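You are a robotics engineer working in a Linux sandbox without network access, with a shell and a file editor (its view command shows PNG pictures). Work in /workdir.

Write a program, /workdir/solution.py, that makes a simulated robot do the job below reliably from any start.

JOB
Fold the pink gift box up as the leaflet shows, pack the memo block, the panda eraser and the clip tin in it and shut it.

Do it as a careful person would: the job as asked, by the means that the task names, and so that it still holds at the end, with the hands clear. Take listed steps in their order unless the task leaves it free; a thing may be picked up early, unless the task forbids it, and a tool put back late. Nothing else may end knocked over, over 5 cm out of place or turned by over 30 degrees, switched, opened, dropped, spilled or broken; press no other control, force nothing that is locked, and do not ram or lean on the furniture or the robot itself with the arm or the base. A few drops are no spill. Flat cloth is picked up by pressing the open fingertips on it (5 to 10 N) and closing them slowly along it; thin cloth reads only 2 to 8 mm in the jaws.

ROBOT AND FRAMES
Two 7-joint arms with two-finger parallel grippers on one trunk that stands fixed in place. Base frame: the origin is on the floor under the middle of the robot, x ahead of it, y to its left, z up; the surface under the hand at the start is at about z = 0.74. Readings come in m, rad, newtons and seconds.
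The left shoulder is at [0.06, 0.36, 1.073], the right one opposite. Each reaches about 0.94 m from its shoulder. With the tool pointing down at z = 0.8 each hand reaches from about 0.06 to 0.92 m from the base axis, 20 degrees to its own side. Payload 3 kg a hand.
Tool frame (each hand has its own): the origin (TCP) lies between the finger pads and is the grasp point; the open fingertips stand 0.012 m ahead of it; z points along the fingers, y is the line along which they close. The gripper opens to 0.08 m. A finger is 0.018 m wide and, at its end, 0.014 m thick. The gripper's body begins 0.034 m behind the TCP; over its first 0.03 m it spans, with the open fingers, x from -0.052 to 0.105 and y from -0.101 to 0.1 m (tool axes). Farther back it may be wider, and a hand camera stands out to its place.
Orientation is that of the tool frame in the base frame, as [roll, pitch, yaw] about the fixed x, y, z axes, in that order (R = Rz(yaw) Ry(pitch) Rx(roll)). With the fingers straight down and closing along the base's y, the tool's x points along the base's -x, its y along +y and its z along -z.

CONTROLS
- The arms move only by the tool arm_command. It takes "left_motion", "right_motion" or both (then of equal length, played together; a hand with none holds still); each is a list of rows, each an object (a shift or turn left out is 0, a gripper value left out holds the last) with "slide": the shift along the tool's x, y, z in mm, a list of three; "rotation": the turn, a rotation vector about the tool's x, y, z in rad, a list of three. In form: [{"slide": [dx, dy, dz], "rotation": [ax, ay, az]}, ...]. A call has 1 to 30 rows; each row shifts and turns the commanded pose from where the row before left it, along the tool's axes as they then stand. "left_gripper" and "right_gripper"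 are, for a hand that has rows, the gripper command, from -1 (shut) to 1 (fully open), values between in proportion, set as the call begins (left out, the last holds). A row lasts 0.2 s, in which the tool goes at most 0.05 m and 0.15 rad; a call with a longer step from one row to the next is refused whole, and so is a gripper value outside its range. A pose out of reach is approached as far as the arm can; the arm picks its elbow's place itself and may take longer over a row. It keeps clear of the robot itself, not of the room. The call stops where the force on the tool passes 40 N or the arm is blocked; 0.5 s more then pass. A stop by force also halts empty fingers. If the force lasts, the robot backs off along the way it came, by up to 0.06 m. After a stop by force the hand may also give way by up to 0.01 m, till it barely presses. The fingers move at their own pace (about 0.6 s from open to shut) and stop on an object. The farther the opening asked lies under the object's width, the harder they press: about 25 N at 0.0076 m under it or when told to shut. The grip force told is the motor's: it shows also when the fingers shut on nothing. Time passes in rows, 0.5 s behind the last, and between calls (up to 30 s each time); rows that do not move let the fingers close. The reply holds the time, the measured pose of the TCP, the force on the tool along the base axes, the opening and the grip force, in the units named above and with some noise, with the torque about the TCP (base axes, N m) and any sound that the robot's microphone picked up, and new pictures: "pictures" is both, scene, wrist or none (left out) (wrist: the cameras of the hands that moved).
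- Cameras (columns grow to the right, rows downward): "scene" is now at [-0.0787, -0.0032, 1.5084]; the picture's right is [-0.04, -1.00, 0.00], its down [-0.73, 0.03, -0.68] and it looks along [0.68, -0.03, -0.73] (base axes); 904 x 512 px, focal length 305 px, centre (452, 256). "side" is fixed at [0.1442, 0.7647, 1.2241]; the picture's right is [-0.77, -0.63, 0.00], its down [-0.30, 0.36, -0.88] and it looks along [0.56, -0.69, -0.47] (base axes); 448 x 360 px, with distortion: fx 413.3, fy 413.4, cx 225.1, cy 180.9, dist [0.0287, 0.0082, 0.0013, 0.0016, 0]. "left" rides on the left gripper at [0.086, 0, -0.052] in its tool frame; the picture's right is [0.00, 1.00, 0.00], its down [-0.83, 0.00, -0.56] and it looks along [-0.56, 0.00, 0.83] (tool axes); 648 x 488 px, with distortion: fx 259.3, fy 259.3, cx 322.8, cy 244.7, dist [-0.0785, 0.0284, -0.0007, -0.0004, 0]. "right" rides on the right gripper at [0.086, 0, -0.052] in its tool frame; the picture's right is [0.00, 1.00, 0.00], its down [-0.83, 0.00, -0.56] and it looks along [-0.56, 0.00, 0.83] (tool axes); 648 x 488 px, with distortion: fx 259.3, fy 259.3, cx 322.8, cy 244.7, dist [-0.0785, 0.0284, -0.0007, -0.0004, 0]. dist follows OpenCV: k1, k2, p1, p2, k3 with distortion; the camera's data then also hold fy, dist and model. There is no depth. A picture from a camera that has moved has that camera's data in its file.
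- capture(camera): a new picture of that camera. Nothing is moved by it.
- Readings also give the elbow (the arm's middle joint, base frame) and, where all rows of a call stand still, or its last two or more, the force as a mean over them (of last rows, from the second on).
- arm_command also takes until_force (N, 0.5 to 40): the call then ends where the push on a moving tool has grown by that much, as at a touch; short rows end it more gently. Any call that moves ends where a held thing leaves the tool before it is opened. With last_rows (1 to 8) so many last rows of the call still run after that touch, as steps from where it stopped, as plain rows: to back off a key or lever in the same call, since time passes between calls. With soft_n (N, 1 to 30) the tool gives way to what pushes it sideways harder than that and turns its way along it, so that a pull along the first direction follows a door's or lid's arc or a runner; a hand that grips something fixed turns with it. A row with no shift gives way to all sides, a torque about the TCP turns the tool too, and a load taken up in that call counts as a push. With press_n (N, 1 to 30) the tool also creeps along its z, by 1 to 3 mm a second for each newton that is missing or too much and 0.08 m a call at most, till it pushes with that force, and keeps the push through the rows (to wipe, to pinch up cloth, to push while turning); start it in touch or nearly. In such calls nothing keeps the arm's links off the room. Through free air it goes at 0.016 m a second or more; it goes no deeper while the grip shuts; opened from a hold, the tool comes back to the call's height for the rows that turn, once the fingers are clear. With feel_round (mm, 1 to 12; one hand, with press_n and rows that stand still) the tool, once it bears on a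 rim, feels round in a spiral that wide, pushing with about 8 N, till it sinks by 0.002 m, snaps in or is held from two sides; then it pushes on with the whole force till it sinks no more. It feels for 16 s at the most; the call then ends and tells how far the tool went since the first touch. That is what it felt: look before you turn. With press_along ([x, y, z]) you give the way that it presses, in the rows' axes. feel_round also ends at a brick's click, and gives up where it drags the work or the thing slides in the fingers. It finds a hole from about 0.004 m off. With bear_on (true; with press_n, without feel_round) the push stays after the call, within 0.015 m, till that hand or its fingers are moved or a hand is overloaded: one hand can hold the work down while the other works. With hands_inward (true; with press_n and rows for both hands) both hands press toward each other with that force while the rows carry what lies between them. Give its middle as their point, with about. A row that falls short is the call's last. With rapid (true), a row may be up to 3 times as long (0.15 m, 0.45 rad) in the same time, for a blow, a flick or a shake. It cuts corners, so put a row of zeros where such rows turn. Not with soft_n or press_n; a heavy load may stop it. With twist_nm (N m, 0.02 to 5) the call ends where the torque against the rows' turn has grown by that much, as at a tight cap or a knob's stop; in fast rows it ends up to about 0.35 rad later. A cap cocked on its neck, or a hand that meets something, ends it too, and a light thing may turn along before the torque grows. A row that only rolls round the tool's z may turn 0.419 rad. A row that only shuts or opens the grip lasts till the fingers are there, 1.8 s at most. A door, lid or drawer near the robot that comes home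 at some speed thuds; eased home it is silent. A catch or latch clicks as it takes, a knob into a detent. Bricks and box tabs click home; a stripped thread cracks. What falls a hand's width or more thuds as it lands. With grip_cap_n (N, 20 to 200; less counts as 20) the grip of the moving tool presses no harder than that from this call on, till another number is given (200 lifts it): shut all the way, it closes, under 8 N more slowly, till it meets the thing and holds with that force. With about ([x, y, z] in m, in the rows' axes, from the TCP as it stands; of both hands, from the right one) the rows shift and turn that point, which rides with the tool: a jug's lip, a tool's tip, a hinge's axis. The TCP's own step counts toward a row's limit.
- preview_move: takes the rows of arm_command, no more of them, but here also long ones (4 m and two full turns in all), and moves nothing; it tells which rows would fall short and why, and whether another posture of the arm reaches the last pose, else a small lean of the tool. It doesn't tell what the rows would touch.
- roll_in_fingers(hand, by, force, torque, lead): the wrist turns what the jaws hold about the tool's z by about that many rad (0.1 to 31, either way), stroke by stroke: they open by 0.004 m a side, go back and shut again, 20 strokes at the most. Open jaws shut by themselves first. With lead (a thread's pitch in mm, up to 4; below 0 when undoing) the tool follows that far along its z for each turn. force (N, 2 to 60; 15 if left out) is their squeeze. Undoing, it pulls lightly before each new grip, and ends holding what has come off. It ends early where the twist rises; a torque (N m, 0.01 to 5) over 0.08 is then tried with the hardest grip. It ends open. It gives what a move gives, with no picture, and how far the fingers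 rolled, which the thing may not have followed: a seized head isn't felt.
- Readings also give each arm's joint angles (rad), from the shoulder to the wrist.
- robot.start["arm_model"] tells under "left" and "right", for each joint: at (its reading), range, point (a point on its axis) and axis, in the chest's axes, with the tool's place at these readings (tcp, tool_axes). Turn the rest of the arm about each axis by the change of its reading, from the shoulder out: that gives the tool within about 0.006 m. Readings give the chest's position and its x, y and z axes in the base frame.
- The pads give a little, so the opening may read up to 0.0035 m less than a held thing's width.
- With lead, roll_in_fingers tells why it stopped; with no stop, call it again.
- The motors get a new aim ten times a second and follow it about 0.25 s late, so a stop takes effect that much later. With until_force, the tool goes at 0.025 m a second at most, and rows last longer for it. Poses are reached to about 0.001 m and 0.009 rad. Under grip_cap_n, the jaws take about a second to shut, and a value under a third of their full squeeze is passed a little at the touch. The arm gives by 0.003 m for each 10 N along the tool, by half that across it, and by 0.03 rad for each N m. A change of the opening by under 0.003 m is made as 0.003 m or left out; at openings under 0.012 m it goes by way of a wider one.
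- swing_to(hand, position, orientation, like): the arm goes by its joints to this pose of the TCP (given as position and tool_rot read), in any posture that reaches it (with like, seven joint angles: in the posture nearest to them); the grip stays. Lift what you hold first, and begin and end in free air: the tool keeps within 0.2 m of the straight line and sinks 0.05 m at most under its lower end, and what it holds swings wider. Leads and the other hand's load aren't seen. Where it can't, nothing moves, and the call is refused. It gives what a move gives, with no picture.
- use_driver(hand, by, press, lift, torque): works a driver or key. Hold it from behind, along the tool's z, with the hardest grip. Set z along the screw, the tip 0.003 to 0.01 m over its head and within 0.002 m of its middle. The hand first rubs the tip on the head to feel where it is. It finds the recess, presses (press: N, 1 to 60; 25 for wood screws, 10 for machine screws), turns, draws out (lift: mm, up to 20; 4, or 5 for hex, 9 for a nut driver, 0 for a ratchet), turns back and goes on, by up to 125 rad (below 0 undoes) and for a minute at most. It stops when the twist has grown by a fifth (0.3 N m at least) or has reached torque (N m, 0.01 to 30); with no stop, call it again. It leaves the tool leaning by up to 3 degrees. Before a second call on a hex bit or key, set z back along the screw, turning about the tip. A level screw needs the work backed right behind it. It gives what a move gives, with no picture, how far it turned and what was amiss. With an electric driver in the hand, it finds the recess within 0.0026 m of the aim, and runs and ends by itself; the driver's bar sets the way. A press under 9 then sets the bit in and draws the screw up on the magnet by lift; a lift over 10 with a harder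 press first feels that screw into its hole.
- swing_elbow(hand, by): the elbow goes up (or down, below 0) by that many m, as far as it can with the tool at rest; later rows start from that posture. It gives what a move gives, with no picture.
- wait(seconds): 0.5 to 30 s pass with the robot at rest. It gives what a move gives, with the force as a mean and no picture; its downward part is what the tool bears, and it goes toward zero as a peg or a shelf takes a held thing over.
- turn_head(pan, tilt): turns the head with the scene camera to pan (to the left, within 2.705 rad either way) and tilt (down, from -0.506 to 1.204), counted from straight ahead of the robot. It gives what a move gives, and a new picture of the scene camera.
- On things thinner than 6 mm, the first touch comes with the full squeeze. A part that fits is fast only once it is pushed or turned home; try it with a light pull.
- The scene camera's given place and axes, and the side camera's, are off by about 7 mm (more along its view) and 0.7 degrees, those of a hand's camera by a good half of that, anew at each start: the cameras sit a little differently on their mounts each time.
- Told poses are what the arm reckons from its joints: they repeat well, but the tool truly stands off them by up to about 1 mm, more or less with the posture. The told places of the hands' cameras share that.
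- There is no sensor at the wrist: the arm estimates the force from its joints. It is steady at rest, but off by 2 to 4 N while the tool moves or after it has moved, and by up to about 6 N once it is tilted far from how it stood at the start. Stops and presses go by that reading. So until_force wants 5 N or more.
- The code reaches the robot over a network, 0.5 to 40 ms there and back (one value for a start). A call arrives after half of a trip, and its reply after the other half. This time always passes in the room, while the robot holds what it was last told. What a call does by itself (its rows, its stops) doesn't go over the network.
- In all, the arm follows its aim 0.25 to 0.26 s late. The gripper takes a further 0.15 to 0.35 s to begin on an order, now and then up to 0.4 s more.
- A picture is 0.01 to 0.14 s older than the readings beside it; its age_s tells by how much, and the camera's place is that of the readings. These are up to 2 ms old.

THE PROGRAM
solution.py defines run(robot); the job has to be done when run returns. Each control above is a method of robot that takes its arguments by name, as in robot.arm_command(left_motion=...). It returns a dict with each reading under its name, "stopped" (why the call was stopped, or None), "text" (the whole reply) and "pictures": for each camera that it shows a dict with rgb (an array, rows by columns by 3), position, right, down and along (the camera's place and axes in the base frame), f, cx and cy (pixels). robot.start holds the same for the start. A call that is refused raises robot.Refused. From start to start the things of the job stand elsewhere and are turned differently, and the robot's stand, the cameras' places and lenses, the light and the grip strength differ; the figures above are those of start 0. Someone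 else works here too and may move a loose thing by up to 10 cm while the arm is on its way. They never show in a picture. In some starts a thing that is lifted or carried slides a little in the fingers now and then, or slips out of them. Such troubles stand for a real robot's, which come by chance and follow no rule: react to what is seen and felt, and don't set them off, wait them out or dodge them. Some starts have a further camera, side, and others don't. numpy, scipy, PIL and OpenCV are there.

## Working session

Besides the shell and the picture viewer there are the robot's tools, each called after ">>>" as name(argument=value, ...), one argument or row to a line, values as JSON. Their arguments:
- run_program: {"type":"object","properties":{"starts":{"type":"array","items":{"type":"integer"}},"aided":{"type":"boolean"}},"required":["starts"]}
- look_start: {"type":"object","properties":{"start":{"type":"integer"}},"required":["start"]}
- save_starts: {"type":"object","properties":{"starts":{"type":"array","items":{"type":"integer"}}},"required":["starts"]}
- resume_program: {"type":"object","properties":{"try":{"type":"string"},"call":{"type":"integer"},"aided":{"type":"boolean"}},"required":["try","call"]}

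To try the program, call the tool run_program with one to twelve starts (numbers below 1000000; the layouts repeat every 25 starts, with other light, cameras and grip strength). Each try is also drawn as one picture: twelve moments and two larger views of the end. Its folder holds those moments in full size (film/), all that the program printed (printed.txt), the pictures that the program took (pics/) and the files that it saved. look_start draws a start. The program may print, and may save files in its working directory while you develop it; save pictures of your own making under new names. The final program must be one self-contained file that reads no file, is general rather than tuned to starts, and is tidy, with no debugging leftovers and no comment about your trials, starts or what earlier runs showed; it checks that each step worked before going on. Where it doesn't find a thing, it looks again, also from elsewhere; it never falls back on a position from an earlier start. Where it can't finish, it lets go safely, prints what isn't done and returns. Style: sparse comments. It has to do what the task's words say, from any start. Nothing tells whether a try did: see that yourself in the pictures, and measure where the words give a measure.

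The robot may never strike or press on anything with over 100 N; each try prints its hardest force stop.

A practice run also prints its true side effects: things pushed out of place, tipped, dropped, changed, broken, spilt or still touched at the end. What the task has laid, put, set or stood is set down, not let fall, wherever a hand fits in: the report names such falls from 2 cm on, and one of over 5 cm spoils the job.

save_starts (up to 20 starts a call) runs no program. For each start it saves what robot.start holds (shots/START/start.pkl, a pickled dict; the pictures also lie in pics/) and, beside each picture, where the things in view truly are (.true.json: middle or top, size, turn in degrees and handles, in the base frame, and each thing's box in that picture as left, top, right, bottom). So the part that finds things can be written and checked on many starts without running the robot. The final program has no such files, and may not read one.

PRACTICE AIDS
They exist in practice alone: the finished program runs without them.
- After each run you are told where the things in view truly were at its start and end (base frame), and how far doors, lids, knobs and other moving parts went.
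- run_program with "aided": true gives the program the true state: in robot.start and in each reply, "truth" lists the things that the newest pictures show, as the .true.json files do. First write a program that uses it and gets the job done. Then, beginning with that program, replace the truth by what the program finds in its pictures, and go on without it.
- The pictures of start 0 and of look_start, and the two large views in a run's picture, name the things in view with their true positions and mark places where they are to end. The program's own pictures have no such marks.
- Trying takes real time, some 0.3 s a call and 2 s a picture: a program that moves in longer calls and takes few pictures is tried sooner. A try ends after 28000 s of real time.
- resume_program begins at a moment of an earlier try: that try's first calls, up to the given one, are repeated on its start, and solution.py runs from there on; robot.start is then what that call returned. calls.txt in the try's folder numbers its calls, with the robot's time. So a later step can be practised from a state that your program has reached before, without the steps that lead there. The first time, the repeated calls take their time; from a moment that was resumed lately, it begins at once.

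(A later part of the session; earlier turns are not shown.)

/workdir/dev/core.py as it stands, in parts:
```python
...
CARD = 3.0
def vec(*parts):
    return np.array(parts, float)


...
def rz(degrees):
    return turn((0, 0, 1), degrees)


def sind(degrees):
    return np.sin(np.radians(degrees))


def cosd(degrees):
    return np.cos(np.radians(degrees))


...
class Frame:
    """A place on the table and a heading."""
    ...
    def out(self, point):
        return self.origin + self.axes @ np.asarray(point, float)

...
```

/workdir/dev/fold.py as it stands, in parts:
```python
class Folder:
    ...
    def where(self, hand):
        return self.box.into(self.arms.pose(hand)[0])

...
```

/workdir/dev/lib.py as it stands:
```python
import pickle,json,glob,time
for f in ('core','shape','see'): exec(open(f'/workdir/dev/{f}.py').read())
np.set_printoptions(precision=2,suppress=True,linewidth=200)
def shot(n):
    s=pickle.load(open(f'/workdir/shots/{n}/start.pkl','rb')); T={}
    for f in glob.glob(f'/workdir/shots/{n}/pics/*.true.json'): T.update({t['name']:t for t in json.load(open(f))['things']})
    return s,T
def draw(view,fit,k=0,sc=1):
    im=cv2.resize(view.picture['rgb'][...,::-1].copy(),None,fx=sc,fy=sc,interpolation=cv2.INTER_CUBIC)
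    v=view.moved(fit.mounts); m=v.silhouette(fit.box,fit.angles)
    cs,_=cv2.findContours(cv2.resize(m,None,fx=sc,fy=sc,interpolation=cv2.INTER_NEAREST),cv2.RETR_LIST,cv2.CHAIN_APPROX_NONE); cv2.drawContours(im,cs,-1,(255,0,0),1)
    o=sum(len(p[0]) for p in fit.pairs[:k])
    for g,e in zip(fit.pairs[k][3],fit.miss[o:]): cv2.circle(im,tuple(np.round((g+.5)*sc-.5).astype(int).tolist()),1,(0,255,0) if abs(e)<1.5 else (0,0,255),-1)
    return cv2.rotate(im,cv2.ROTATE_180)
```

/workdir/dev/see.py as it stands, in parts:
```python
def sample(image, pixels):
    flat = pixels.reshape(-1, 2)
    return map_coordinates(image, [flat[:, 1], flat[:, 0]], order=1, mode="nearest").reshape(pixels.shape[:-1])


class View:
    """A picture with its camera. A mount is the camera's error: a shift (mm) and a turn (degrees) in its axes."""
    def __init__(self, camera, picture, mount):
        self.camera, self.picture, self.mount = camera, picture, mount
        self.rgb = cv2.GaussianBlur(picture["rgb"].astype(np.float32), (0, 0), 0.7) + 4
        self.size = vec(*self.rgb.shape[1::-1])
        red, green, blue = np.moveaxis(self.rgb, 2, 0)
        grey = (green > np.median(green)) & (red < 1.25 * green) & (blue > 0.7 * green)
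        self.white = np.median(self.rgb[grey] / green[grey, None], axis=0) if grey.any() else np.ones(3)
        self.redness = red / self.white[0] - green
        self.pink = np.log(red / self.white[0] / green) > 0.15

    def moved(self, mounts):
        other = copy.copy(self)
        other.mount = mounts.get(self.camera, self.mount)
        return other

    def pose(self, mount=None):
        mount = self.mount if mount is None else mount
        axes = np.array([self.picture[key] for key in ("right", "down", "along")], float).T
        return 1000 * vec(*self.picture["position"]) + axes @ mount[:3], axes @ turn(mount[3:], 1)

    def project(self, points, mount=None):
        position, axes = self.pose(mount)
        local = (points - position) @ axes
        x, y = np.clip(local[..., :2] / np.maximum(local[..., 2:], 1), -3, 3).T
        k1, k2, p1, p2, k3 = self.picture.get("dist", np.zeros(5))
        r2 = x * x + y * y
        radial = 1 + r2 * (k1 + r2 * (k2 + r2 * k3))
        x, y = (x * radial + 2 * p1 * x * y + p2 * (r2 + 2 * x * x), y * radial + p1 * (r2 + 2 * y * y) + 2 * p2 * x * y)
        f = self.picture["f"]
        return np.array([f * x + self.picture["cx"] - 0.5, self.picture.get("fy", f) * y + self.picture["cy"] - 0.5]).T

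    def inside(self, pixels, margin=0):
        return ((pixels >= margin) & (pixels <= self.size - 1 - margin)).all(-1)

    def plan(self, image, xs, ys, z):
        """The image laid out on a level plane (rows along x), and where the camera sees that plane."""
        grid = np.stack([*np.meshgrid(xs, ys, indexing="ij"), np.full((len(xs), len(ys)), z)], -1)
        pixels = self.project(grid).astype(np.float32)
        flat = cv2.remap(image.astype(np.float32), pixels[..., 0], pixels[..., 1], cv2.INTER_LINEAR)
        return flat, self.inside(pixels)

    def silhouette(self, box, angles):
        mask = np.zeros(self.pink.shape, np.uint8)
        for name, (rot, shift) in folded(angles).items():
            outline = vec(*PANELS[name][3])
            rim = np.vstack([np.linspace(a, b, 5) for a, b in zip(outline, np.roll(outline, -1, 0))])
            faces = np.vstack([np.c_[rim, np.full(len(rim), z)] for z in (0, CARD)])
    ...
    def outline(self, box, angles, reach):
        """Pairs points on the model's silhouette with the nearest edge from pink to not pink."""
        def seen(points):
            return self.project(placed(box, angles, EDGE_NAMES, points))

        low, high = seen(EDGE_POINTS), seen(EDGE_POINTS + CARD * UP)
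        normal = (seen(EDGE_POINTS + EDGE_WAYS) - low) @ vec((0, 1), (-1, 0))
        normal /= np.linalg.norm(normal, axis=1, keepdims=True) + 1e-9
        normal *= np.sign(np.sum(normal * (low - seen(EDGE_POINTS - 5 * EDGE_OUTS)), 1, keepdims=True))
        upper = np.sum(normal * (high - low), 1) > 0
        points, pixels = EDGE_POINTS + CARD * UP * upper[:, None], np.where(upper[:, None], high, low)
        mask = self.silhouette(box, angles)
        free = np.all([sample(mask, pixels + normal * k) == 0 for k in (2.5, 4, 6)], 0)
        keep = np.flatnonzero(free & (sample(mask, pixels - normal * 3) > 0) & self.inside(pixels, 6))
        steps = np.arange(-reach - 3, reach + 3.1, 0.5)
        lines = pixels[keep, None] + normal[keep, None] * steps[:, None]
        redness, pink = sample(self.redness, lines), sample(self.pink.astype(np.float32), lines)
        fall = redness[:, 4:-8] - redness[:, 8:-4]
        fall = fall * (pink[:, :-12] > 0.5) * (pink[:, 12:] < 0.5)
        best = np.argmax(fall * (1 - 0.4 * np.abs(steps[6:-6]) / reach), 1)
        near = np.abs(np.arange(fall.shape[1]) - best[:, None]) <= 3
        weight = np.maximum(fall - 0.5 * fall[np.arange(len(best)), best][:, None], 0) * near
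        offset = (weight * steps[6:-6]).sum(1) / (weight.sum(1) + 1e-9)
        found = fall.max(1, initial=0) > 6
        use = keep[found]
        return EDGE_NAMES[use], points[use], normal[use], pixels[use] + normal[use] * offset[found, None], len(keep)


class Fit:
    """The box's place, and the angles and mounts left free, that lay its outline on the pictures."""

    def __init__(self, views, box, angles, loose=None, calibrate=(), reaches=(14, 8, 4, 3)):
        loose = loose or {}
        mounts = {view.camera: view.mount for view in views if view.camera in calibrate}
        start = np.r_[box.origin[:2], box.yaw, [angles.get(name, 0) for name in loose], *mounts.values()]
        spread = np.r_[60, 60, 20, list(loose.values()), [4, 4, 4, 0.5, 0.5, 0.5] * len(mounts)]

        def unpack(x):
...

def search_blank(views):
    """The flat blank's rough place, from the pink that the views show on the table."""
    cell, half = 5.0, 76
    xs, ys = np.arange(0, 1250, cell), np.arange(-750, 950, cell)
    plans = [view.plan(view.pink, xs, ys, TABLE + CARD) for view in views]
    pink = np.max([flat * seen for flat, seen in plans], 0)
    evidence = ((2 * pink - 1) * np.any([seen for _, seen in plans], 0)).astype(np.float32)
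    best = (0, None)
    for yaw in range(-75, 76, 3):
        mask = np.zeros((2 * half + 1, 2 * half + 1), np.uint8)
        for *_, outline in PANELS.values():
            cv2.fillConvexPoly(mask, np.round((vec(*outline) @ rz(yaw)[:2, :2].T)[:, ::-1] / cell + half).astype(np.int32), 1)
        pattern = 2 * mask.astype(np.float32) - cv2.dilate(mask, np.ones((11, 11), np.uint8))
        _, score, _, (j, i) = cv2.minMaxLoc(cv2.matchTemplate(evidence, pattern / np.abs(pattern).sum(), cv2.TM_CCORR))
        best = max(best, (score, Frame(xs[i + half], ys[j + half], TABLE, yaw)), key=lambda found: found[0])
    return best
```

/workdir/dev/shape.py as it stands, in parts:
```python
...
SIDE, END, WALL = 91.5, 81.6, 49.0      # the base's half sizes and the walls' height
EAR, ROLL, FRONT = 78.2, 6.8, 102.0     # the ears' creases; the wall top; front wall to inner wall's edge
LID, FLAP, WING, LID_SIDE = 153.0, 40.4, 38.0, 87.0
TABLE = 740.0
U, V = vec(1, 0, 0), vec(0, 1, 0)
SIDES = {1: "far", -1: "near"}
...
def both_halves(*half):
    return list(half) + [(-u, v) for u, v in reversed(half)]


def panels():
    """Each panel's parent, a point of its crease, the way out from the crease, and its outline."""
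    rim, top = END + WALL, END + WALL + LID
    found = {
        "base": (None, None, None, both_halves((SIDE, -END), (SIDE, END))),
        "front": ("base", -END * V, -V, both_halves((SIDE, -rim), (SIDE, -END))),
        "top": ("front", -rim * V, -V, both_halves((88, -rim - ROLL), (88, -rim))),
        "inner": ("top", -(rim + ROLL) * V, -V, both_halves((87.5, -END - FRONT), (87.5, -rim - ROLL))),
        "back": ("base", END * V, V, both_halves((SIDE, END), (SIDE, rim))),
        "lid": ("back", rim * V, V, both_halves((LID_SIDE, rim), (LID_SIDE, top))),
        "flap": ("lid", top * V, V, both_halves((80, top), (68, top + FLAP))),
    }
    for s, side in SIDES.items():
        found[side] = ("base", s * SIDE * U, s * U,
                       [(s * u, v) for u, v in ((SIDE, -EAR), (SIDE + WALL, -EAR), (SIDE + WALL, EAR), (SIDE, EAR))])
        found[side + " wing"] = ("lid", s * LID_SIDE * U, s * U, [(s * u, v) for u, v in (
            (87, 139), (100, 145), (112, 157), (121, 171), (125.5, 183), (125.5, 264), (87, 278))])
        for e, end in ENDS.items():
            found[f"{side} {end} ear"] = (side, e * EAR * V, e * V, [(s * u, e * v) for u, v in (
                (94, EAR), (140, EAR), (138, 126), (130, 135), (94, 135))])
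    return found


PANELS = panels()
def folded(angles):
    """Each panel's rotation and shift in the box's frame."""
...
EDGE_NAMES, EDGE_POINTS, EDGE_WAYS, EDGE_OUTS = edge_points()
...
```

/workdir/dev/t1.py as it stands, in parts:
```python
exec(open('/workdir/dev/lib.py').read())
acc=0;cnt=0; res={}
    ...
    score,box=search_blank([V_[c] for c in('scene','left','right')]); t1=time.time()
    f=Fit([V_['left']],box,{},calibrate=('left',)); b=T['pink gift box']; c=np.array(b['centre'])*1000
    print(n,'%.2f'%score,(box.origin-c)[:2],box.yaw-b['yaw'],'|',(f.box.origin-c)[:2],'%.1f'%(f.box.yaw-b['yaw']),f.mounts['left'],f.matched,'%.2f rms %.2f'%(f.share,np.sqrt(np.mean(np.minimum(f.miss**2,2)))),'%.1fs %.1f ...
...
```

View /workdir/pics/a.png

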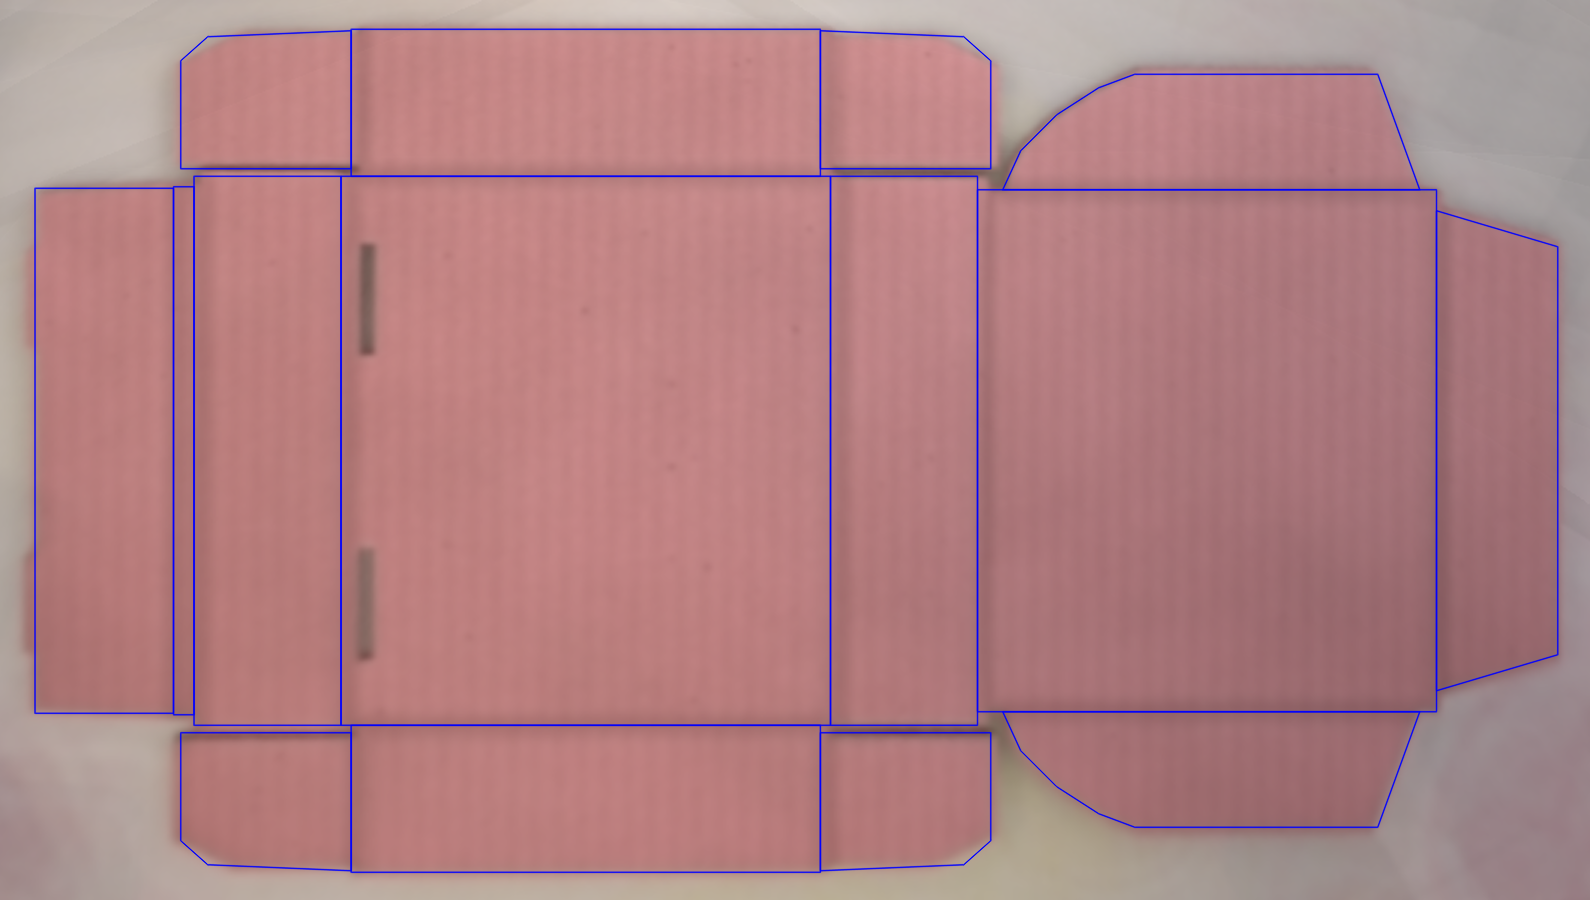

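```bash
cd /workdir; cat > dev/t2.py <<'E'
exec(open('/workdir/dev/lib.py').read().replace("exec(open(f'/workdir/dev/{f}.py').read())","exec(open(f'/workdir/dev/{f}.py').read().replace('[4, 4, 4, 0.5, 0.5, 0.5]','[4,4,4,%s]'%(__import__('sys').argv[1])))"))
res={}; errs=[]; ms=[]
for n in range(25):
    s,T=shot(n)
    V_={c:View(c,p,np.zeros(6)) for c,p in s['pictures'].items()}
    b=T['pink gift box']; c=np.array(b['centre'])*1000
    f=Fit([V_['left']],Frame(c[0],c[1],740,b['yaw']),{},calibrate=('left',))
    errs.append([*(f.box.axes.T@(f.box.origin-c))[:2],f.box.yaw-b['yaw']]); ms.append(f.mounts['left'])
    v=V_['left'].moved(f.mounts); names,points,normal,goal,_=f.pairs[0]
    for nm,p,nn,e in zip(names,points,normal,f.miss):
        i=np.flatnonzero((np.abs(EDGE_POINTS[:,:2]-p[:2]).sum(1)<1e-6)&(EDGE_NAMES==nm))[0]
        q=f.box.out(p); k=nn@(v.project((q+f.box.axes@EDGE_OUTS[i])[None])[0]-v.project(q[None])[0])
        res.setdefault((str(nm),tuple(EDGE_OUTS[i][:2].round(2).tolist())),[]).append((-e/k,-e,p[2]))
for k,r in sorted(res.items()):
    r=np.array(r)
    if len(r)>100: print(k,len(r),'%.1f mm %.2f px  up %.1f'%(*np.median(r[:,:2],0),r[:,2].mean()))
print(np.mean(errs,0),np.std(errs,0),np.mean(ms,0),np.std(ms,0))
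E
python3 dev/t2.py .001,.001,.001; cat shots/0/pics/000_left.json
```

```text
('far', (1.0, 0.0)) 775 -0.4 mm -0.17 px  up 3.0
('far back ear', (0.0, 1.0)) 142 -0.0 mm -0.02 px  up 2.7
('far back ear', (1.0, 0.04)) 225 -0.8 mm -0.35 px  up 3.0
('far front ear', (-0.0, -1.0)) 160 1.8 mm 0.96 px  up 3.0
('far front ear', (1.0, -0.04)) 220 -1.5 mm -0.62 px  up 3.0
('far wing', (0.34, 0.94)) 176 -0.6 mm -0.31 px  up 3.0
('far wing', (1.0, 0.0)) 368 1.9 mm 0.86 px  up 3.0
('flap', (-0.96, 0.28)) 175 1.2 mm 0.91 px  up 1.1
('flap', (0.0, 1.0)) 542 0.4 mm 0.27 px  up 3.0
('flap', (0.96, 0.28)) 152 1.8 mm 0.78 px  up 3.0
('inner', (-1.0, 0.0)) 212 -0.2 mm -0.11 px  up 0.7
('inner', (0.0, -1.0)) 837 0.2 mm 0.11 px  up 3.0
('inner', (1.0, 0.0)) 207 -1.0 mm -0.49 px  up 3.0
('near', (-1.0, -0.0)) 677 -0.1 mm -0.12 px  up 0.8
('near back ear', (-1.0, 0.04)) 180 -1.2 mm -0.96 px  up 0.6
('near back ear', (-0.0, 1.0)) 125 0.6 mm 0.42 px  up 2.5
('near front ear', (-1.0, -0.04)) 194 -0.3 mm -0.28 px  up 0.9
('near front ear', (0.0, -1.0)) 163 1.3 mm 0.94 px  up 3.0
('near wing', (-1.0, -0.0)) 308 0.8 mm 0.68 px  up 0.5
('near wing', (-0.34, 0.94)) 166 -0.4 mm -0.33 px  up 3.0
[ 0.33 -0.28  0.28] [3.31 3.53 0.48] [ 0.   -0.13  0.19 -0.   -0.   -0.  ] [0.02 2.92 4.3  0.   0.   0.  ]
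{"position": [0.4123, 0.1594, 1.1069], "right": [0.0004, 1.0, -0.0001], "down": [0.8274, -0.0003, 0.5616], "along": [0.5616, -0.0003, -0.8274], "f": 259.3, "cx": 322.8, "cy": 244.7, "fy": 259.3, "dist": [-0.0785, 0.0284, -0.0007, -0.0004, 0], "model": "radial", "age_s": 0.025}
```

```bash
cd /workdir; python3 - <<'E'
s=open('dev/shape.py').read()
s=s.replace("both_halves((87.5, -END - FRONT), (87.5, -rim - ROLL))","both_halves((87, -END - FRONT), (87, -rim - ROLL))")
s=s.replace("both_halves((88, -rim - ROLL), (88, -rim))","both_halves((87, -rim - ROLL), (87, -rim))")
s=s.replace("(87, 139), (100, 145), (112, 157), (121, 171), (125.5, 183), (125.5, 264), (87, 278)","(87, 139), (100, 145), (112, 156), (122, 170), (127, 184), (127, 263), (87, 277.5)")
s=s.replace("(94, EAR), (140, EAR), (138, 126), (130, 135), (94, 135)","(94, EAR), (139.5, EAR), (137, 124), (126, 136), (94, 136)")
s=s.replace("both_halves((80, top), (68, top + FLAP))","both_halves((81.5, top), (69.5, top + FLAP))")
open('dev/shape.py','w').write(s)
E
python3 dev/t2.py .001,.001,.001; python3 dev/t2.py .3,.3,.3 | tail -1
```

```text
('far', (1.0, 0.0)) 775 -0.5 mm -0.20 px  up 3.0
('far back ear', (0.0, 1.0)) 115 -0.6 mm -0.35 px  up 2.7
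('far back ear', (1.0, 0.05)) 225 -0.3 mm -0.14 px  up 3.0
('far front ear', (-0.0, -1.0)) 138 0.8 mm 0.38 px  up 3.0
('far front ear', (1.0, -0.05)) 220 -0.6 mm -0.27 px  up 3.0
('far wing', (0.34, 0.94)) 179 -0.4 mm -0.18 px  up 3.0
('far wing', (1.0, 0.0)) 345 0.6 mm 0.26 px  up 3.0
('flap', (-0.96, 0.28)) 178 0.3 mm 0.25 px  up 1.1
('flap', (0.0, 1.0)) 540 0.4 mm 0.25 px  up 3.0
('flap', (0.96, 0.28)) 159 0.7 mm 0.31 px  up 3.0
('inner', (-1.0, 0.0)) 211 -0.0 mm -0.03 px  up 0.7
('inner', (0.0, -1.0)) 816 0.1 mm 0.05 px  up 3.0
('inner', (1.0, 0.0)) 206 -0.5 mm -0.25 px  up 3.0
('near', (-1.0, -0.0)) 677 -0.2 mm -0.20 px  up 0.8
('near back ear', (-1.0, 0.05)) 180 -0.2 mm -0.18 px  up 0.6
('near back ear', (-0.0, 1.0)) 102 -0.2 mm -0.17 px  up 2.6
('near front ear', (-1.0, -0.05)) 195 0.1 mm 0.04 px  up 0.9
('near front ear', (0.0, -1.0)) 140 0.5 mm 0.34 px  up 3.0
('near wing', (-1.0, -0.0)) 286 0.2 mm 0.16 px  up 0.5
('near wing', (-0.34, 0.94)) 163 -0.1 mm -0.10 px  up 3.0
[ 0.3  -0.34  0.22] [3.34 3.49 0.39] [ 0.   -0.21  0.3  -0.   -0.   -0.  ] [0.02 2.89 4.27 0.   0.   0.  ]
[ 1.22 -3.03  0.31] [3.63 3.03 0.36] [ 0.01 -0.7   1.01 -0.18 -0.24 -0.17] [0.01 2.79 4.12 0.2  0.19 0.13]
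```

```bash
cd /workdir; cat > dev/t3.py <<'E'
exec(open('/workdir/dev/lib.py').read())
ims=[]
for n in range(25):
    s,T=shot(n); b=T['pink gift box']
    c=np.array(T['panda eraser']['centre'])*1000
    c=np.mean([T[k]['centre'] for k in('panda eraser','memo block','clip tin')],0)*1000
    v=View('right',s['pictures']['right'],np.zeros(6))
    xs,ys=np.arange(c[0]+150,c[0]-150,-1.),np.arange(c[1]+150,c[1]-150,-1.)
    im,seen=v.plan(v.picture['rgb'],xs,ys,762); im=(im*seen[...,None]).astype(np.uint8)[...,::-1].copy()
    cv2.putText(im,'%d z%d'%(n,b['foot_top_z'][0]*1000),(3,14),0,.5,(255,0,0),1); ims.append(im)
cv2.imwrite('pics/a.png',np.vstack([np.hstack(ims[i:i+5]) for i in range(0,15,5)]))
print([shot(n)[1]['pink gift box']['foot_top_z'][0] for n in range(25)])
E
python3 dev/t3.py
```

```text
[0.74, 0.74, 0.74, 0.74, 0.74, 0.74, 0.74, 0.74, 0.74, 0.74, 0.74, 0.74, 0.74, 0.74, 0.74, 0.74, 0.74, 0.74, 0.74, 0.74, 0.74, 0.74, 0.74, 0.74, 0.74]
```

View /workdir/pics/a.png

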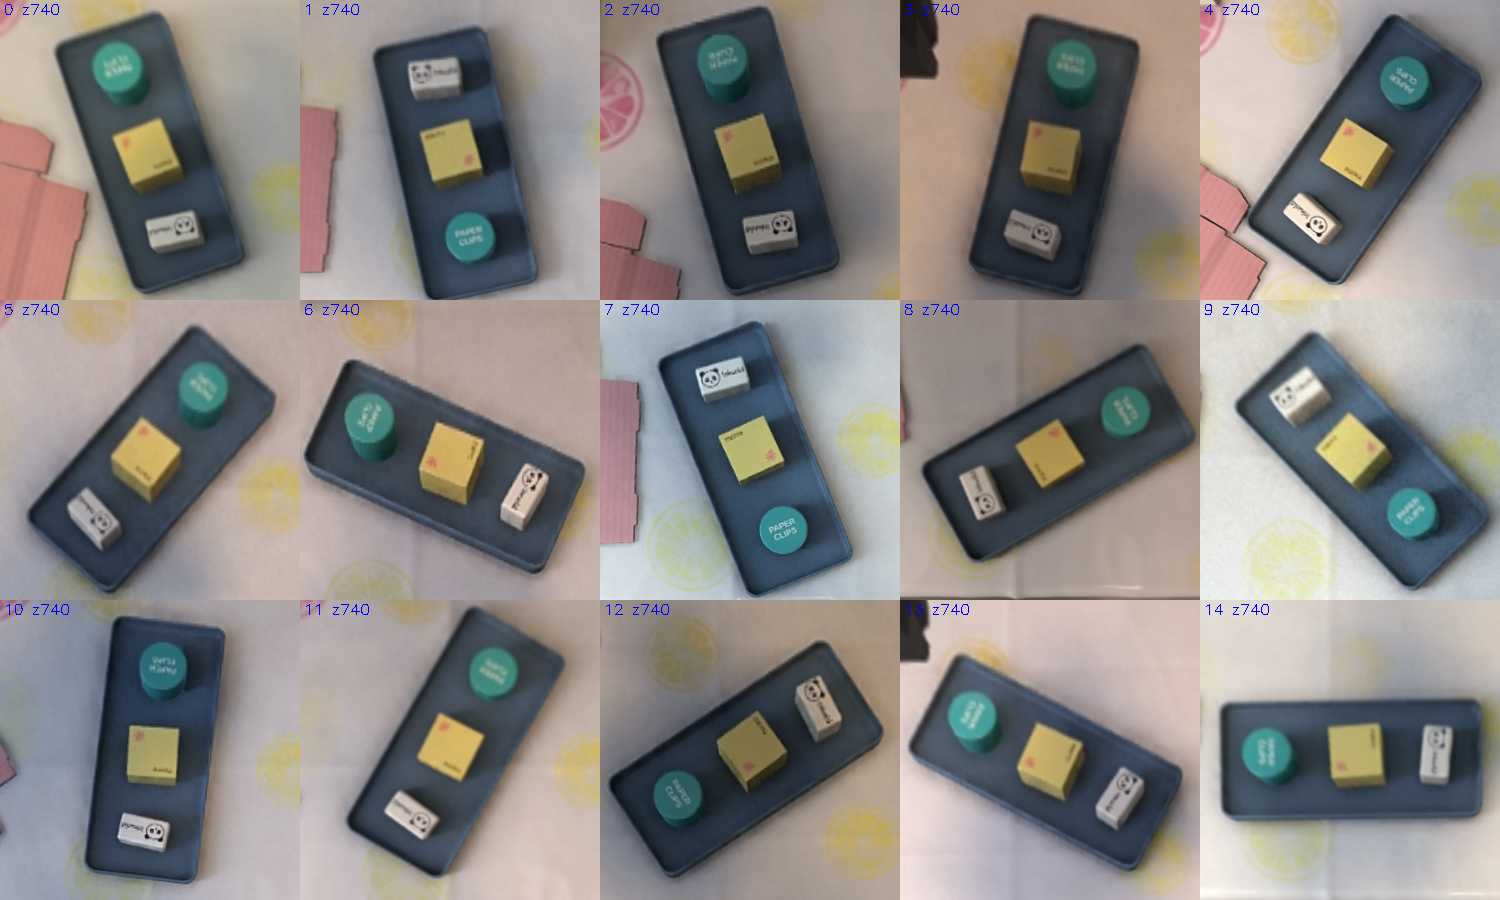

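```bash
cd /workdir; cat > dev/t4.py <<'E'
exec(open('/workdir/dev/lib.py').read())
out={}
for n in range(25):
    s,T=shot(n)
    v=View('right',s['pictures']['right'],np.zeros(6))
    rgb=v.rgb/v.white; L=np.log(rgb); a=L[...,0]-L[...,1]; b=L[...,2]-L[...,1]; l=L[...,1]-np.log(np.percentile(rgb[...,1],75))
    g=np.stack(np.meshgrid(np.arange(-9,10,2.),np.arange(-9,10,2.),[0.]),-1).reshape(-1,3)
    P={k:np.array(T[k]['centre'])*1000+(0,0,9) for k in('panda eraser','memo block','clip tin')}
    P['tray']=(P['memo block']+P['clip tin'])/2-(0,0,18)+rz(T['memo block']['yaw'])@(42,0,0)
    for k,c in P.items():
        px=v.project(c+g)
        if v.inside(px).all(): out.setdefault(k,[]).append([np.median(sample(m,px)) for m in(a,b,l)])
    xs,ys=np.arange(560,850,4.),np.arange(-550,-100,4.)
    A,seen=v.plan(a,xs,ys,740); B,_=v.plan(b,xs,ys,740); Lm,_=v.plan(l,xs,ys,740)
    cl=seen&(Lm>-.5)&(A<.15)
    for k,c in P.items(): cl&=np.hypot(xs[:,None]-c[0],ys-c[1])>60
    out.setdefault('cloth1/99',[]).append([*np.percentile(A[cl],[1,99]),*np.percentile(B[cl],[.3,99])])
for k,r in out.items(): print(k,len(r),np.min(r,0),np.median(r,0),np.max(r,0))
E
python3 dev/t4.py; python3 - <<'E'
import cv2,numpy as np
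ims=[cv2.resize(cv2.imread(f'/workdir/shots/{n}/pics/000_scene.png')[60:420,150:750],None,fx=.8,fy=.8,interpolation=cv2.INTER_AREA) for n in (0,1,7,11,16,23)]
cv2.imwrite('/workdir/pics/a.png',np.vstack([np.hstack(ims[:3]),np.hstack(ims[3:])]))
E
```

```text
panda eraser 25 [-0.09 -0.06 -0.2 ] [-0.02  0.01  0.01] [0.04 0.09 0.32]
memo block 25 [-0.03 -0.53 -0.25] [ 0.04 -0.46  0.01] [ 0.09 -0.35  0.32]
clip tin 25 [-0.71 -0.04 -0.45] [-0.48  0.03 -0.15] [-0.02  0.1   0.11]
tray 25 [-0.33 -0.43 -1.19] [-0.24  0.22 -0.83] [0.06 0.3  0.32]
cloth1/99 25 [-0.12  0.06 -0.49  0.05] [-0.06  0.07 -0.35  0.09] [-0.03  0.13 -0.24  0.15]
```

View /workdir/pics/a.png

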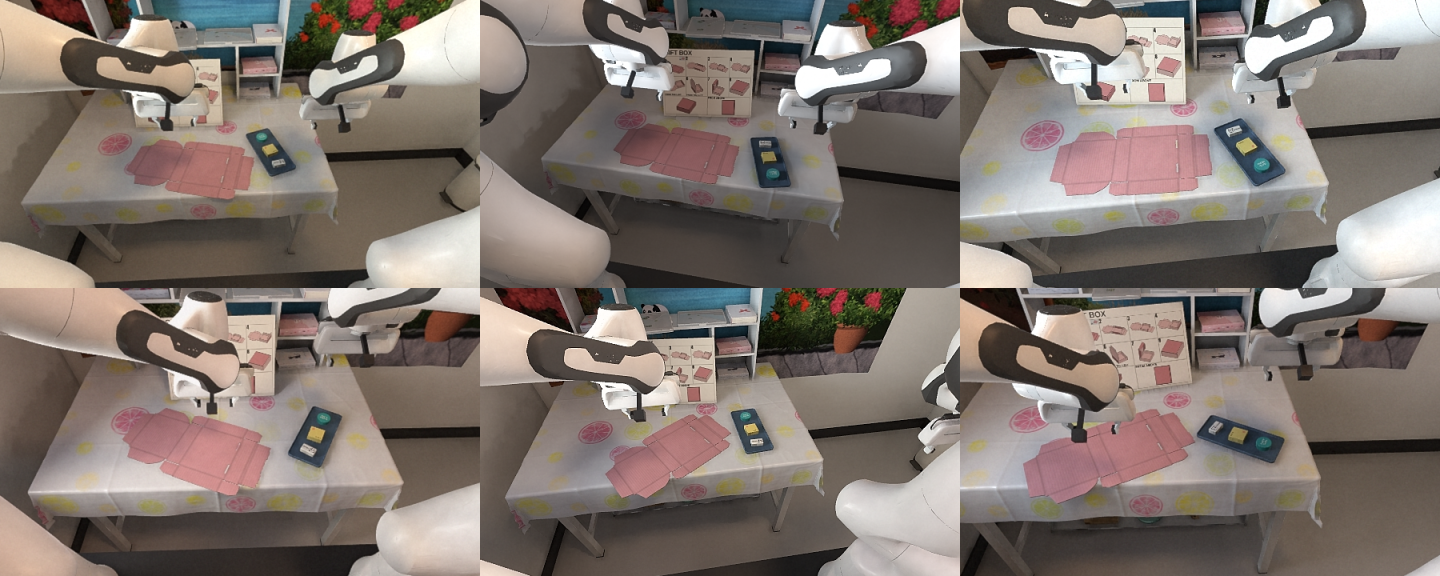

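```bash
cd /workdir; ls runs | tail -5; ls runs/040_start0 runs/040_start0/pics | head -40; tail -5 runs/040_start0/calls.txt | cut -c1-200; ls runs/027_start0/pics | tr '\n' ' '
```

```text
036_start0
037_start0
038_start0
039_start0
040_start0
runs/040_start0:
calls.txt
film
film.png
pics
printed.txt
solution.py

runs/040_start0/pics:
284_right.json
284_right.png
291_side.json
291_side.png
297_side.json
297_side.png
298_right.json
298_right.png
307_side.json
307_side.png
308_right.json
308_right.png
316_side.json
316_side.png
322_side.json
322_side.png
269 482.3 s arm_command
270 484.6 s arm_command
271 488.1 s wait
272 498.6 s wait
273 498.6 s capture
147_right.json 147_right.png 155_right.json 155_right.png 159_right.json 159_right.png 171_right.json 171_right.png 174_right.json 174_right.png 180_right.json 180_right.png 
```

```bash
cd /workdir; python3 - <<'E'
s=open('dev/see.py').read()
a=s.index("        self.rgb = cv2.GaussianBlur"); b=s.index("    def moved(")
s=s[:a]+'''        rgb = cv2.GaussianBlur(picture["rgb"].astype(np.float32), (0, 0), 0.7) + 4
        self.size = vec(*rgb.shape[1::-1])
        red, green, blue = np.moveaxis(rgb, 2, 0)
        cloth = (green >= np.percentile(green, 60)) & (rgb.max(2) < 254)
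        cloth &= red / green <= np.percentile((red / green)[cloth], 20) + 0.15
        white = np.median(rgb[cloth], axis=0)
        red, green, blue = np.moveaxis(rgb / white, 2, 0)
        self.warm, self.cool, self.light = np.log(red / green), np.log(blue / green), np.log(green)
        self.redness = red - green
        self.pink = self.warm > 0.15

'''+s[b:]
s=s.replace("fall.max(1, initial=0) > 6","fall.max(1, initial=0) > 0.035")
s=s.replace('''        flat = cv2.remap(image.astype(np.float32), pixels[..., 0], pixels[..., 1], cv2.INTER_LINEAR)
        return flat, self.inside(pixels)
''','''        flat = cv2.remap(image.astype(np.float32), pixels[..., 0], pixels[..., 1], cv2.INTER_LINEAR)
        return flat, self.inside(pixels)

    def shadow(self, points, z):
        """Where the camera's rays through the points meet a level plane."""
        position = self.pose()[0]
        return position + (points - position) * (z - position[2]) / (points[:, 2:] - position[2])
''')
s=s.replace('''        x, y = np.clip(local[..., :2] / np.maximum(local[..., 2:], 1), -3, 3).T''','''        x, y = np.clip(local[..., :2] / np.maximum(local[..., 2:], 1e-6), -3, 3).T''')
a=s.index("def search_blank")
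s=s[:a]+'''def match(views, evidence, shape, around, span, cell, yaws, z, ring=20):
    """Slides and turns a shape over a level plane. Returns how well it covers the evidence (at most 1), and where.

    evidence(view) is an image from -1 to 1; shape(yaw) gives convex outlines about the origin."""
    half = int((max(np.abs(part).max() for part in shape(0)) * 1.45 + ring) / cell)
    xs, ys = (middle + cell * np.arange(-half - span // cell, half + span // cell + 1) for middle in around[:2])
    plans = [view.plan(evidence(view), xs, ys, z) for view in views]
    plan = np.max([np.where(seen, flat, -2) for flat, seen in plans], 0)
    plan = np.where(plan < -1.5, 0, plan).astype(np.float32)
    disc = cv2.getStructuringElement(cv2.MORPH_ELLIPSE, (2 * int(ring / cell) + 1,) * 2)
    best = (-1, None)
    for yaw in yaws:
        mask = np.zeros((2 * half + 1,) * 2, np.uint8)
        for part in shape(yaw):
            cv2.fillConvexPoly(mask, cv2.convexHull(np.round(8 * (part[:, 1::-1] / cell + half)).astype(np.int32)), 1, shift=3)
        border = cv2.dilate(mask, disc) - mask
        pattern = (mask / mask.sum() - border / border.sum()) / 2
        _, score, _, (j, i) = cv2.minMaxLoc(cv2.matchTemplate(plan, pattern.astype(np.float32), cv2.TM_CCORR))
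        if score > best[0]:
            best = score, Frame(xs[i + half], ys[j + half], TABLE, yaw)
    return best


def soft(image, width=0.08):
    return np.clip(image / width, -1, 1)


def block(length, width, height=0):
    return np.array([(x * length / 2, y * width / 2, z * height / 2) for x in (-1, 1) for y in (-1, 1) for z in (-1, 1)])


def search_box(views, near, angles, span, swing):
    def shape(yaw):
        parts = [(np.c_[vec(*PANELS[name][3]), np.full(len(PANELS[name][3]), CARD)] @ rot.T + shift) @ rz(yaw).T
                 for name, (rot, shift) in folded(angles).items()]
        return [views[0].shadow(near.origin + part, TABLE + CARD) - near.origin for part in parts]

    return match(views, lambda view: soft(view.warm - 0.15), shape, near.origin, span, 5,
                 near.yaw + np.arange(-swing, swing + 1, 3), TABLE + CARD)


def search_tray(views, around, span):
    return match(views, lambda view: soft(np.minimum(view.cool - view.warm - 0.2, -view.light - 0.2)),
                 lambda yaw: [block(*TRAY) @ rz(yaw).T], around, span, 4, range(-90, 90, 3), TABLE + 9)


DISC = np.array([(24.5 * cosd(a), 24.5 * sind(a), z) for a in range(0, 360, 15) for z in (-9, 9)])
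ITEMS = {   # corners about the middle, the turn that leaves it the same, its colour, its place in the box
    "memo block": (block(50, 50, 18), 90, lambda view: np.minimum(-view.cool - 0.22, 0.25 - np.abs(view.warm)), (36, 16)),
    "clip tin": (DISC, 1, lambda view: -view.warm - np.abs(view.cool) - 0.17, (-36, 16)),
    "panda eraser": (block(50, 28, 17), 180, lambda view: np.minimum(
        0.17 - np.hypot(view.warm, view.cool), (view.light + 0.55) / 2), (0, -35)),
}


def search_item(view, name, around, span, floor):
    corners, period, colour, _ = ITEMS[name]
    z, found = floor + 9, Frame(around[0], around[1], TABLE, 0)

    def shape(yaw):
        middle = vec(*found.origin[:2], z)
        return [view.shadow(middle + corners @ rz(yaw).T, z) - middle]

    def evidence(view):
        return cv2.morphologyEx(soft(colour(view)), cv2.MORPH_CLOSE, np.ones((5, 5), np.uint8))

    for reach, cell, step in ((span, 2.5, 10), (10, 1, 5), (4, 0.5, 1)):
        yaws = np.arange(0, period, step) if step > 1 else found.yaw + np.arange(-4, 5)
        score, found = match([view], evidence, shape, found.origin, reach, cell, yaws, z, ring=7)
    return score, found
'''
open('dev/see.py','w').write(s)
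s=open('dev/shape.py').read()
s=s.replace("TABLE = 740.0\n","TABLE, TRAY, TRAY_FLOOR = 740.0, (270, 120), 744.0\n")
open('dev/shape.py','w').write(s)
E
cat > dev/t5.py <<'E'
exec(open('/workdir/dev/lib.py').read())
for n in range(25):
    s,T=shot(n); t0=time.time()
    V_={c:View(c,p,np.zeros(6)) for c,p in s['pictures'].items()}
    vs=[V_[c] for c in('scene','left','right')]
    sc,box=search_box(vs,Frame(600,100,740,0),{},400,75); b=T['pink gift box']; t1=time.time()
    st,tray=search_tray(vs,(600,-150),400); t2=time.time()
    mid=np.mean([T[k]['centre'] for k in ITEMS],0)*1000
    o='%d box %.2f %s %.0f tray %.2f %s'%(n,sc,(box.origin-np.array(b['centre'])*1000)[:2].round(),box.yaw-b['yaw'],st,(tray.origin-mid)[:2].round())
    for k in ITEMS:
        q,f=search_item(V_['right'],k,tray.origin,220,744); P=ITEMS[k][1]
        o+=' | %.2f %s %.0f'%(q,(f.origin-np.array(T[k]['centre'])*1000)[:2].round(),(f.yaw-T[k]['yaw']+P/2)%P-P/2)
    print(o,'%.1f %.1f %.1f'%(t1-t0,t2-t1,time.time()-t2))
E
python3 dev/t5.py
```

```text
0 box 0.86 [-1.  4.] 1 tray 0.58 [ 3. 12.] | 0.91 [3. 6.] -1 | 0.67 [4. 8.] 0 | 0.78 [2. 7.] -1 0.5 0.1 0.2
1 box 0.68 [3. 3.] -1 tray 0.60 [-3.  1.] | 0.87 [-1. -1.] 1 | 0.74 [-2.  0.] 0 | 0.78 [0. 0.] 0 0.4 0.1 0.2
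2 box 0.85 [-1. -8.] 0 tray 0.50 [12.  6.] | 0.88 [8. 4.] 0 | 0.61 [10.  6.] 0 | 0.74 [5. 4.] -4 0.4 0.1 0.2
3 box 0.74 [ 5. -8.] 2 tray 0.52 [6. 0.] | 0.90 [4. 1.] 0 | 0.72 [ 4. -1.] 0 | 0.63 [4. 2.] -2 0.4 0.1 0.2
4 box 0.68 [ 1. -8.] 1 tray 0.55 [  9. -12.] | 0.92 [ 0. -4.] 1 | 0.85 [ 2. -4.] 0 | 0.68 [ 0. -3.] 4 0.4 0.1 0.2
5 box 0.80 [ 6. -5.] -1 tray 0.72 [ 8. -3.] | 0.91 [2. 3.] -1 | 0.74 [1. 2.] 0 | 0.80 [2. 4.] -1 0.5 0.1 0.2
6 box 0.66 [ -4. -16.] 1 tray 0.64 [-1. 10.] | 0.91 [-2.  2.] -1 | 0.74 [0. 4.] 0 | 0.90 [-4.  1.] -1 0.4 0.1 0.2
7 box 0.82 [ 1. -5.] -1 tray 0.53 [-1. -6.] | 0.92 [ 0. -2.] 1 | 0.87 [ 0. -2.] 0 | 0.72 [ 1. -1.] -2 0.4 0.1 0.2
8 box 0.58 [-1. -3.] 1 tray 0.79 [-0.  0.] | 0.89 [-1. -2.] 1 | 0.78 [-1. -0.] 0 | 0.83 [-0.  0.] 3 0.4 0.1 0.2
9 box 0.80 [-2. -2.] -1 tray 0.56 [-4.  5.] | 0.92 [ 2. -2.] 2 | 0.82 [ 1. -1.] 0 | 0.72 [4. 0.] -8 0.4 0.1 0.2
10 box 0.76 [ 12. -28.] -2 tray 0.52 [  7. -23.] | 0.91 [ 2. -3.] -1 | 0.79 [ 2. -2.] 0 | 0.88 [ 3. -2.] 0 0.5 0.1 0.2
11 box 0.79 [ 3. -3.] 2 tray 0.78 [5. 4.] | 0.91 [ 7. -2.] 1 | 0.81 [ 6. -0.] 0 | 0.92 [ 7. -1.] -1 0.4 0.1 0.2
12 box 0.54 [-34.  -4.] 0 tray 0.49 [-37.  30.] | 0.90 [4. 0.] 0 | 0.75 [2. 3.] 0 | 0.79 [6. 0.] -2 0.4 0.1 0.2
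13 box 0.81 [-10.   1.] 1 tray 0.56 [ 3. -3.] | 0.91 [-3.  4.] 1 | 0.77 [-3.  4.] 0 | 0.76 [-2.  5.] 6 0.4 0.1 0.2
14 box 0.88 [-2. -3.] 0 tray 0.65 [2. 8.] | 0.92 [ 0. -2.] -1 | 0.75 [1. 0.] 0 | 0.89 [-0. -2.] -1 0.4 0.1 0.2
15 box 0.84 [2. 5.] 1 tray 0.54 [5. 5.] | 0.91 [4. 4.] -1 | 0.70 [4. 4.] 0 | 0.91 [4. 5.] -1 0.4 0.1 0.2
16 box 0.79 [  0. -10.] 0 tray 0.57 [-1. -0.] | 0.88 [ 2. 14.] 1 | 0.10 [-281.   90.] 0 | 0.74 [ 0. 13.] 2 0.4 0.1 0.2
17 box 0.84 [-3.  1.] 1 tray 0.62 [-1.  2.] | 0.90 [-4.  2.] 1 | 0.73 [-4.  3.] 0 | 0.82 [-2.  4.] 1 0.4 0.1 0.2
18 box 0.48 [ 33. 132.] -5 tray 0.56 [5. 4.] | 0.92 [2. 3.] -1 | 0.78 [3. 4.] 0 | 0.86 [1. 1.] 0 0.4 0.1 0.2
19 box 0.49 [-65. 159.] -50 tray 0.52 [-7. -7.] | 0.92 [-2. -6.] -1 | 0.81 [-2. -4.] 0 | 0.69 [-0. -5.] 6 0.4 0.1 0.2
20 box 0.64 [-13.  -4.] 0 tray 0.71 [-21.   7.] | 0.94 [ 1. -1.] 1 | 0.87 [0. 0.] 0 | 0.90 [0. 0.] 1 0.4 0.1 0.2
21 box 0.52 [ 30. 145.] 1 tray 0.62 [-4. -4.] | 0.91 [-1.  0.] 0 | 0.76 [-0.  1.] 0 | 0.85 [-2.  2.] -2 0.4 0.1 0.2
22 box 0.87 [ 1. -4.] 2 tray 0.76 [ 8. -7.] | 0.92 [ 5. -0.] 1 | 0.80 [4. 1.] 0 | 0.85 [4. 2.] 0 0.4 0.1 0.2
23 box 0.83 [-4.  0.] -1 tray 0.55 [-9.  2.] | 0.88 [-4.  3.] -2 | 0.87 [-4.  4.] 0 | 0.68 [-4.  4.] -3 0.4 0.1 0.3
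24 box 0.78 [-2.  4.] 1 tray 0.53 [-6.  2.] | 0.91 [1. 1.] 2 | 0.75 [0. 2.] 0 | 0.73 [2. 4.] 3 0.5 0.2 0.3
```

```bash
cd /workdir; cat > dev/t6.py <<'E'
exec(open('/workdir/dev/lib.py').read())
rows=[]
for n in (12,18,19,21):
    s,T=shot(n); r=[]
    for c in('scene','left','right'):
        v=View(c,s['pictures'][c],np.zeros(6))
        for im in (v.picture['rgb'][...,::-1],np.repeat(np.clip(v.warm*400+60,0,255).astype(np.uint8)[...,None],3,2)): r.append(cv2.resize(im,(260,190),interpolation=cv2.INTER_AREA))
    rows.append(np.hstack(r))
cv2.imwrite('pics/a.png',np.vstack(rows))
E
python3 dev/t6.py
```

```text
(no output)
```

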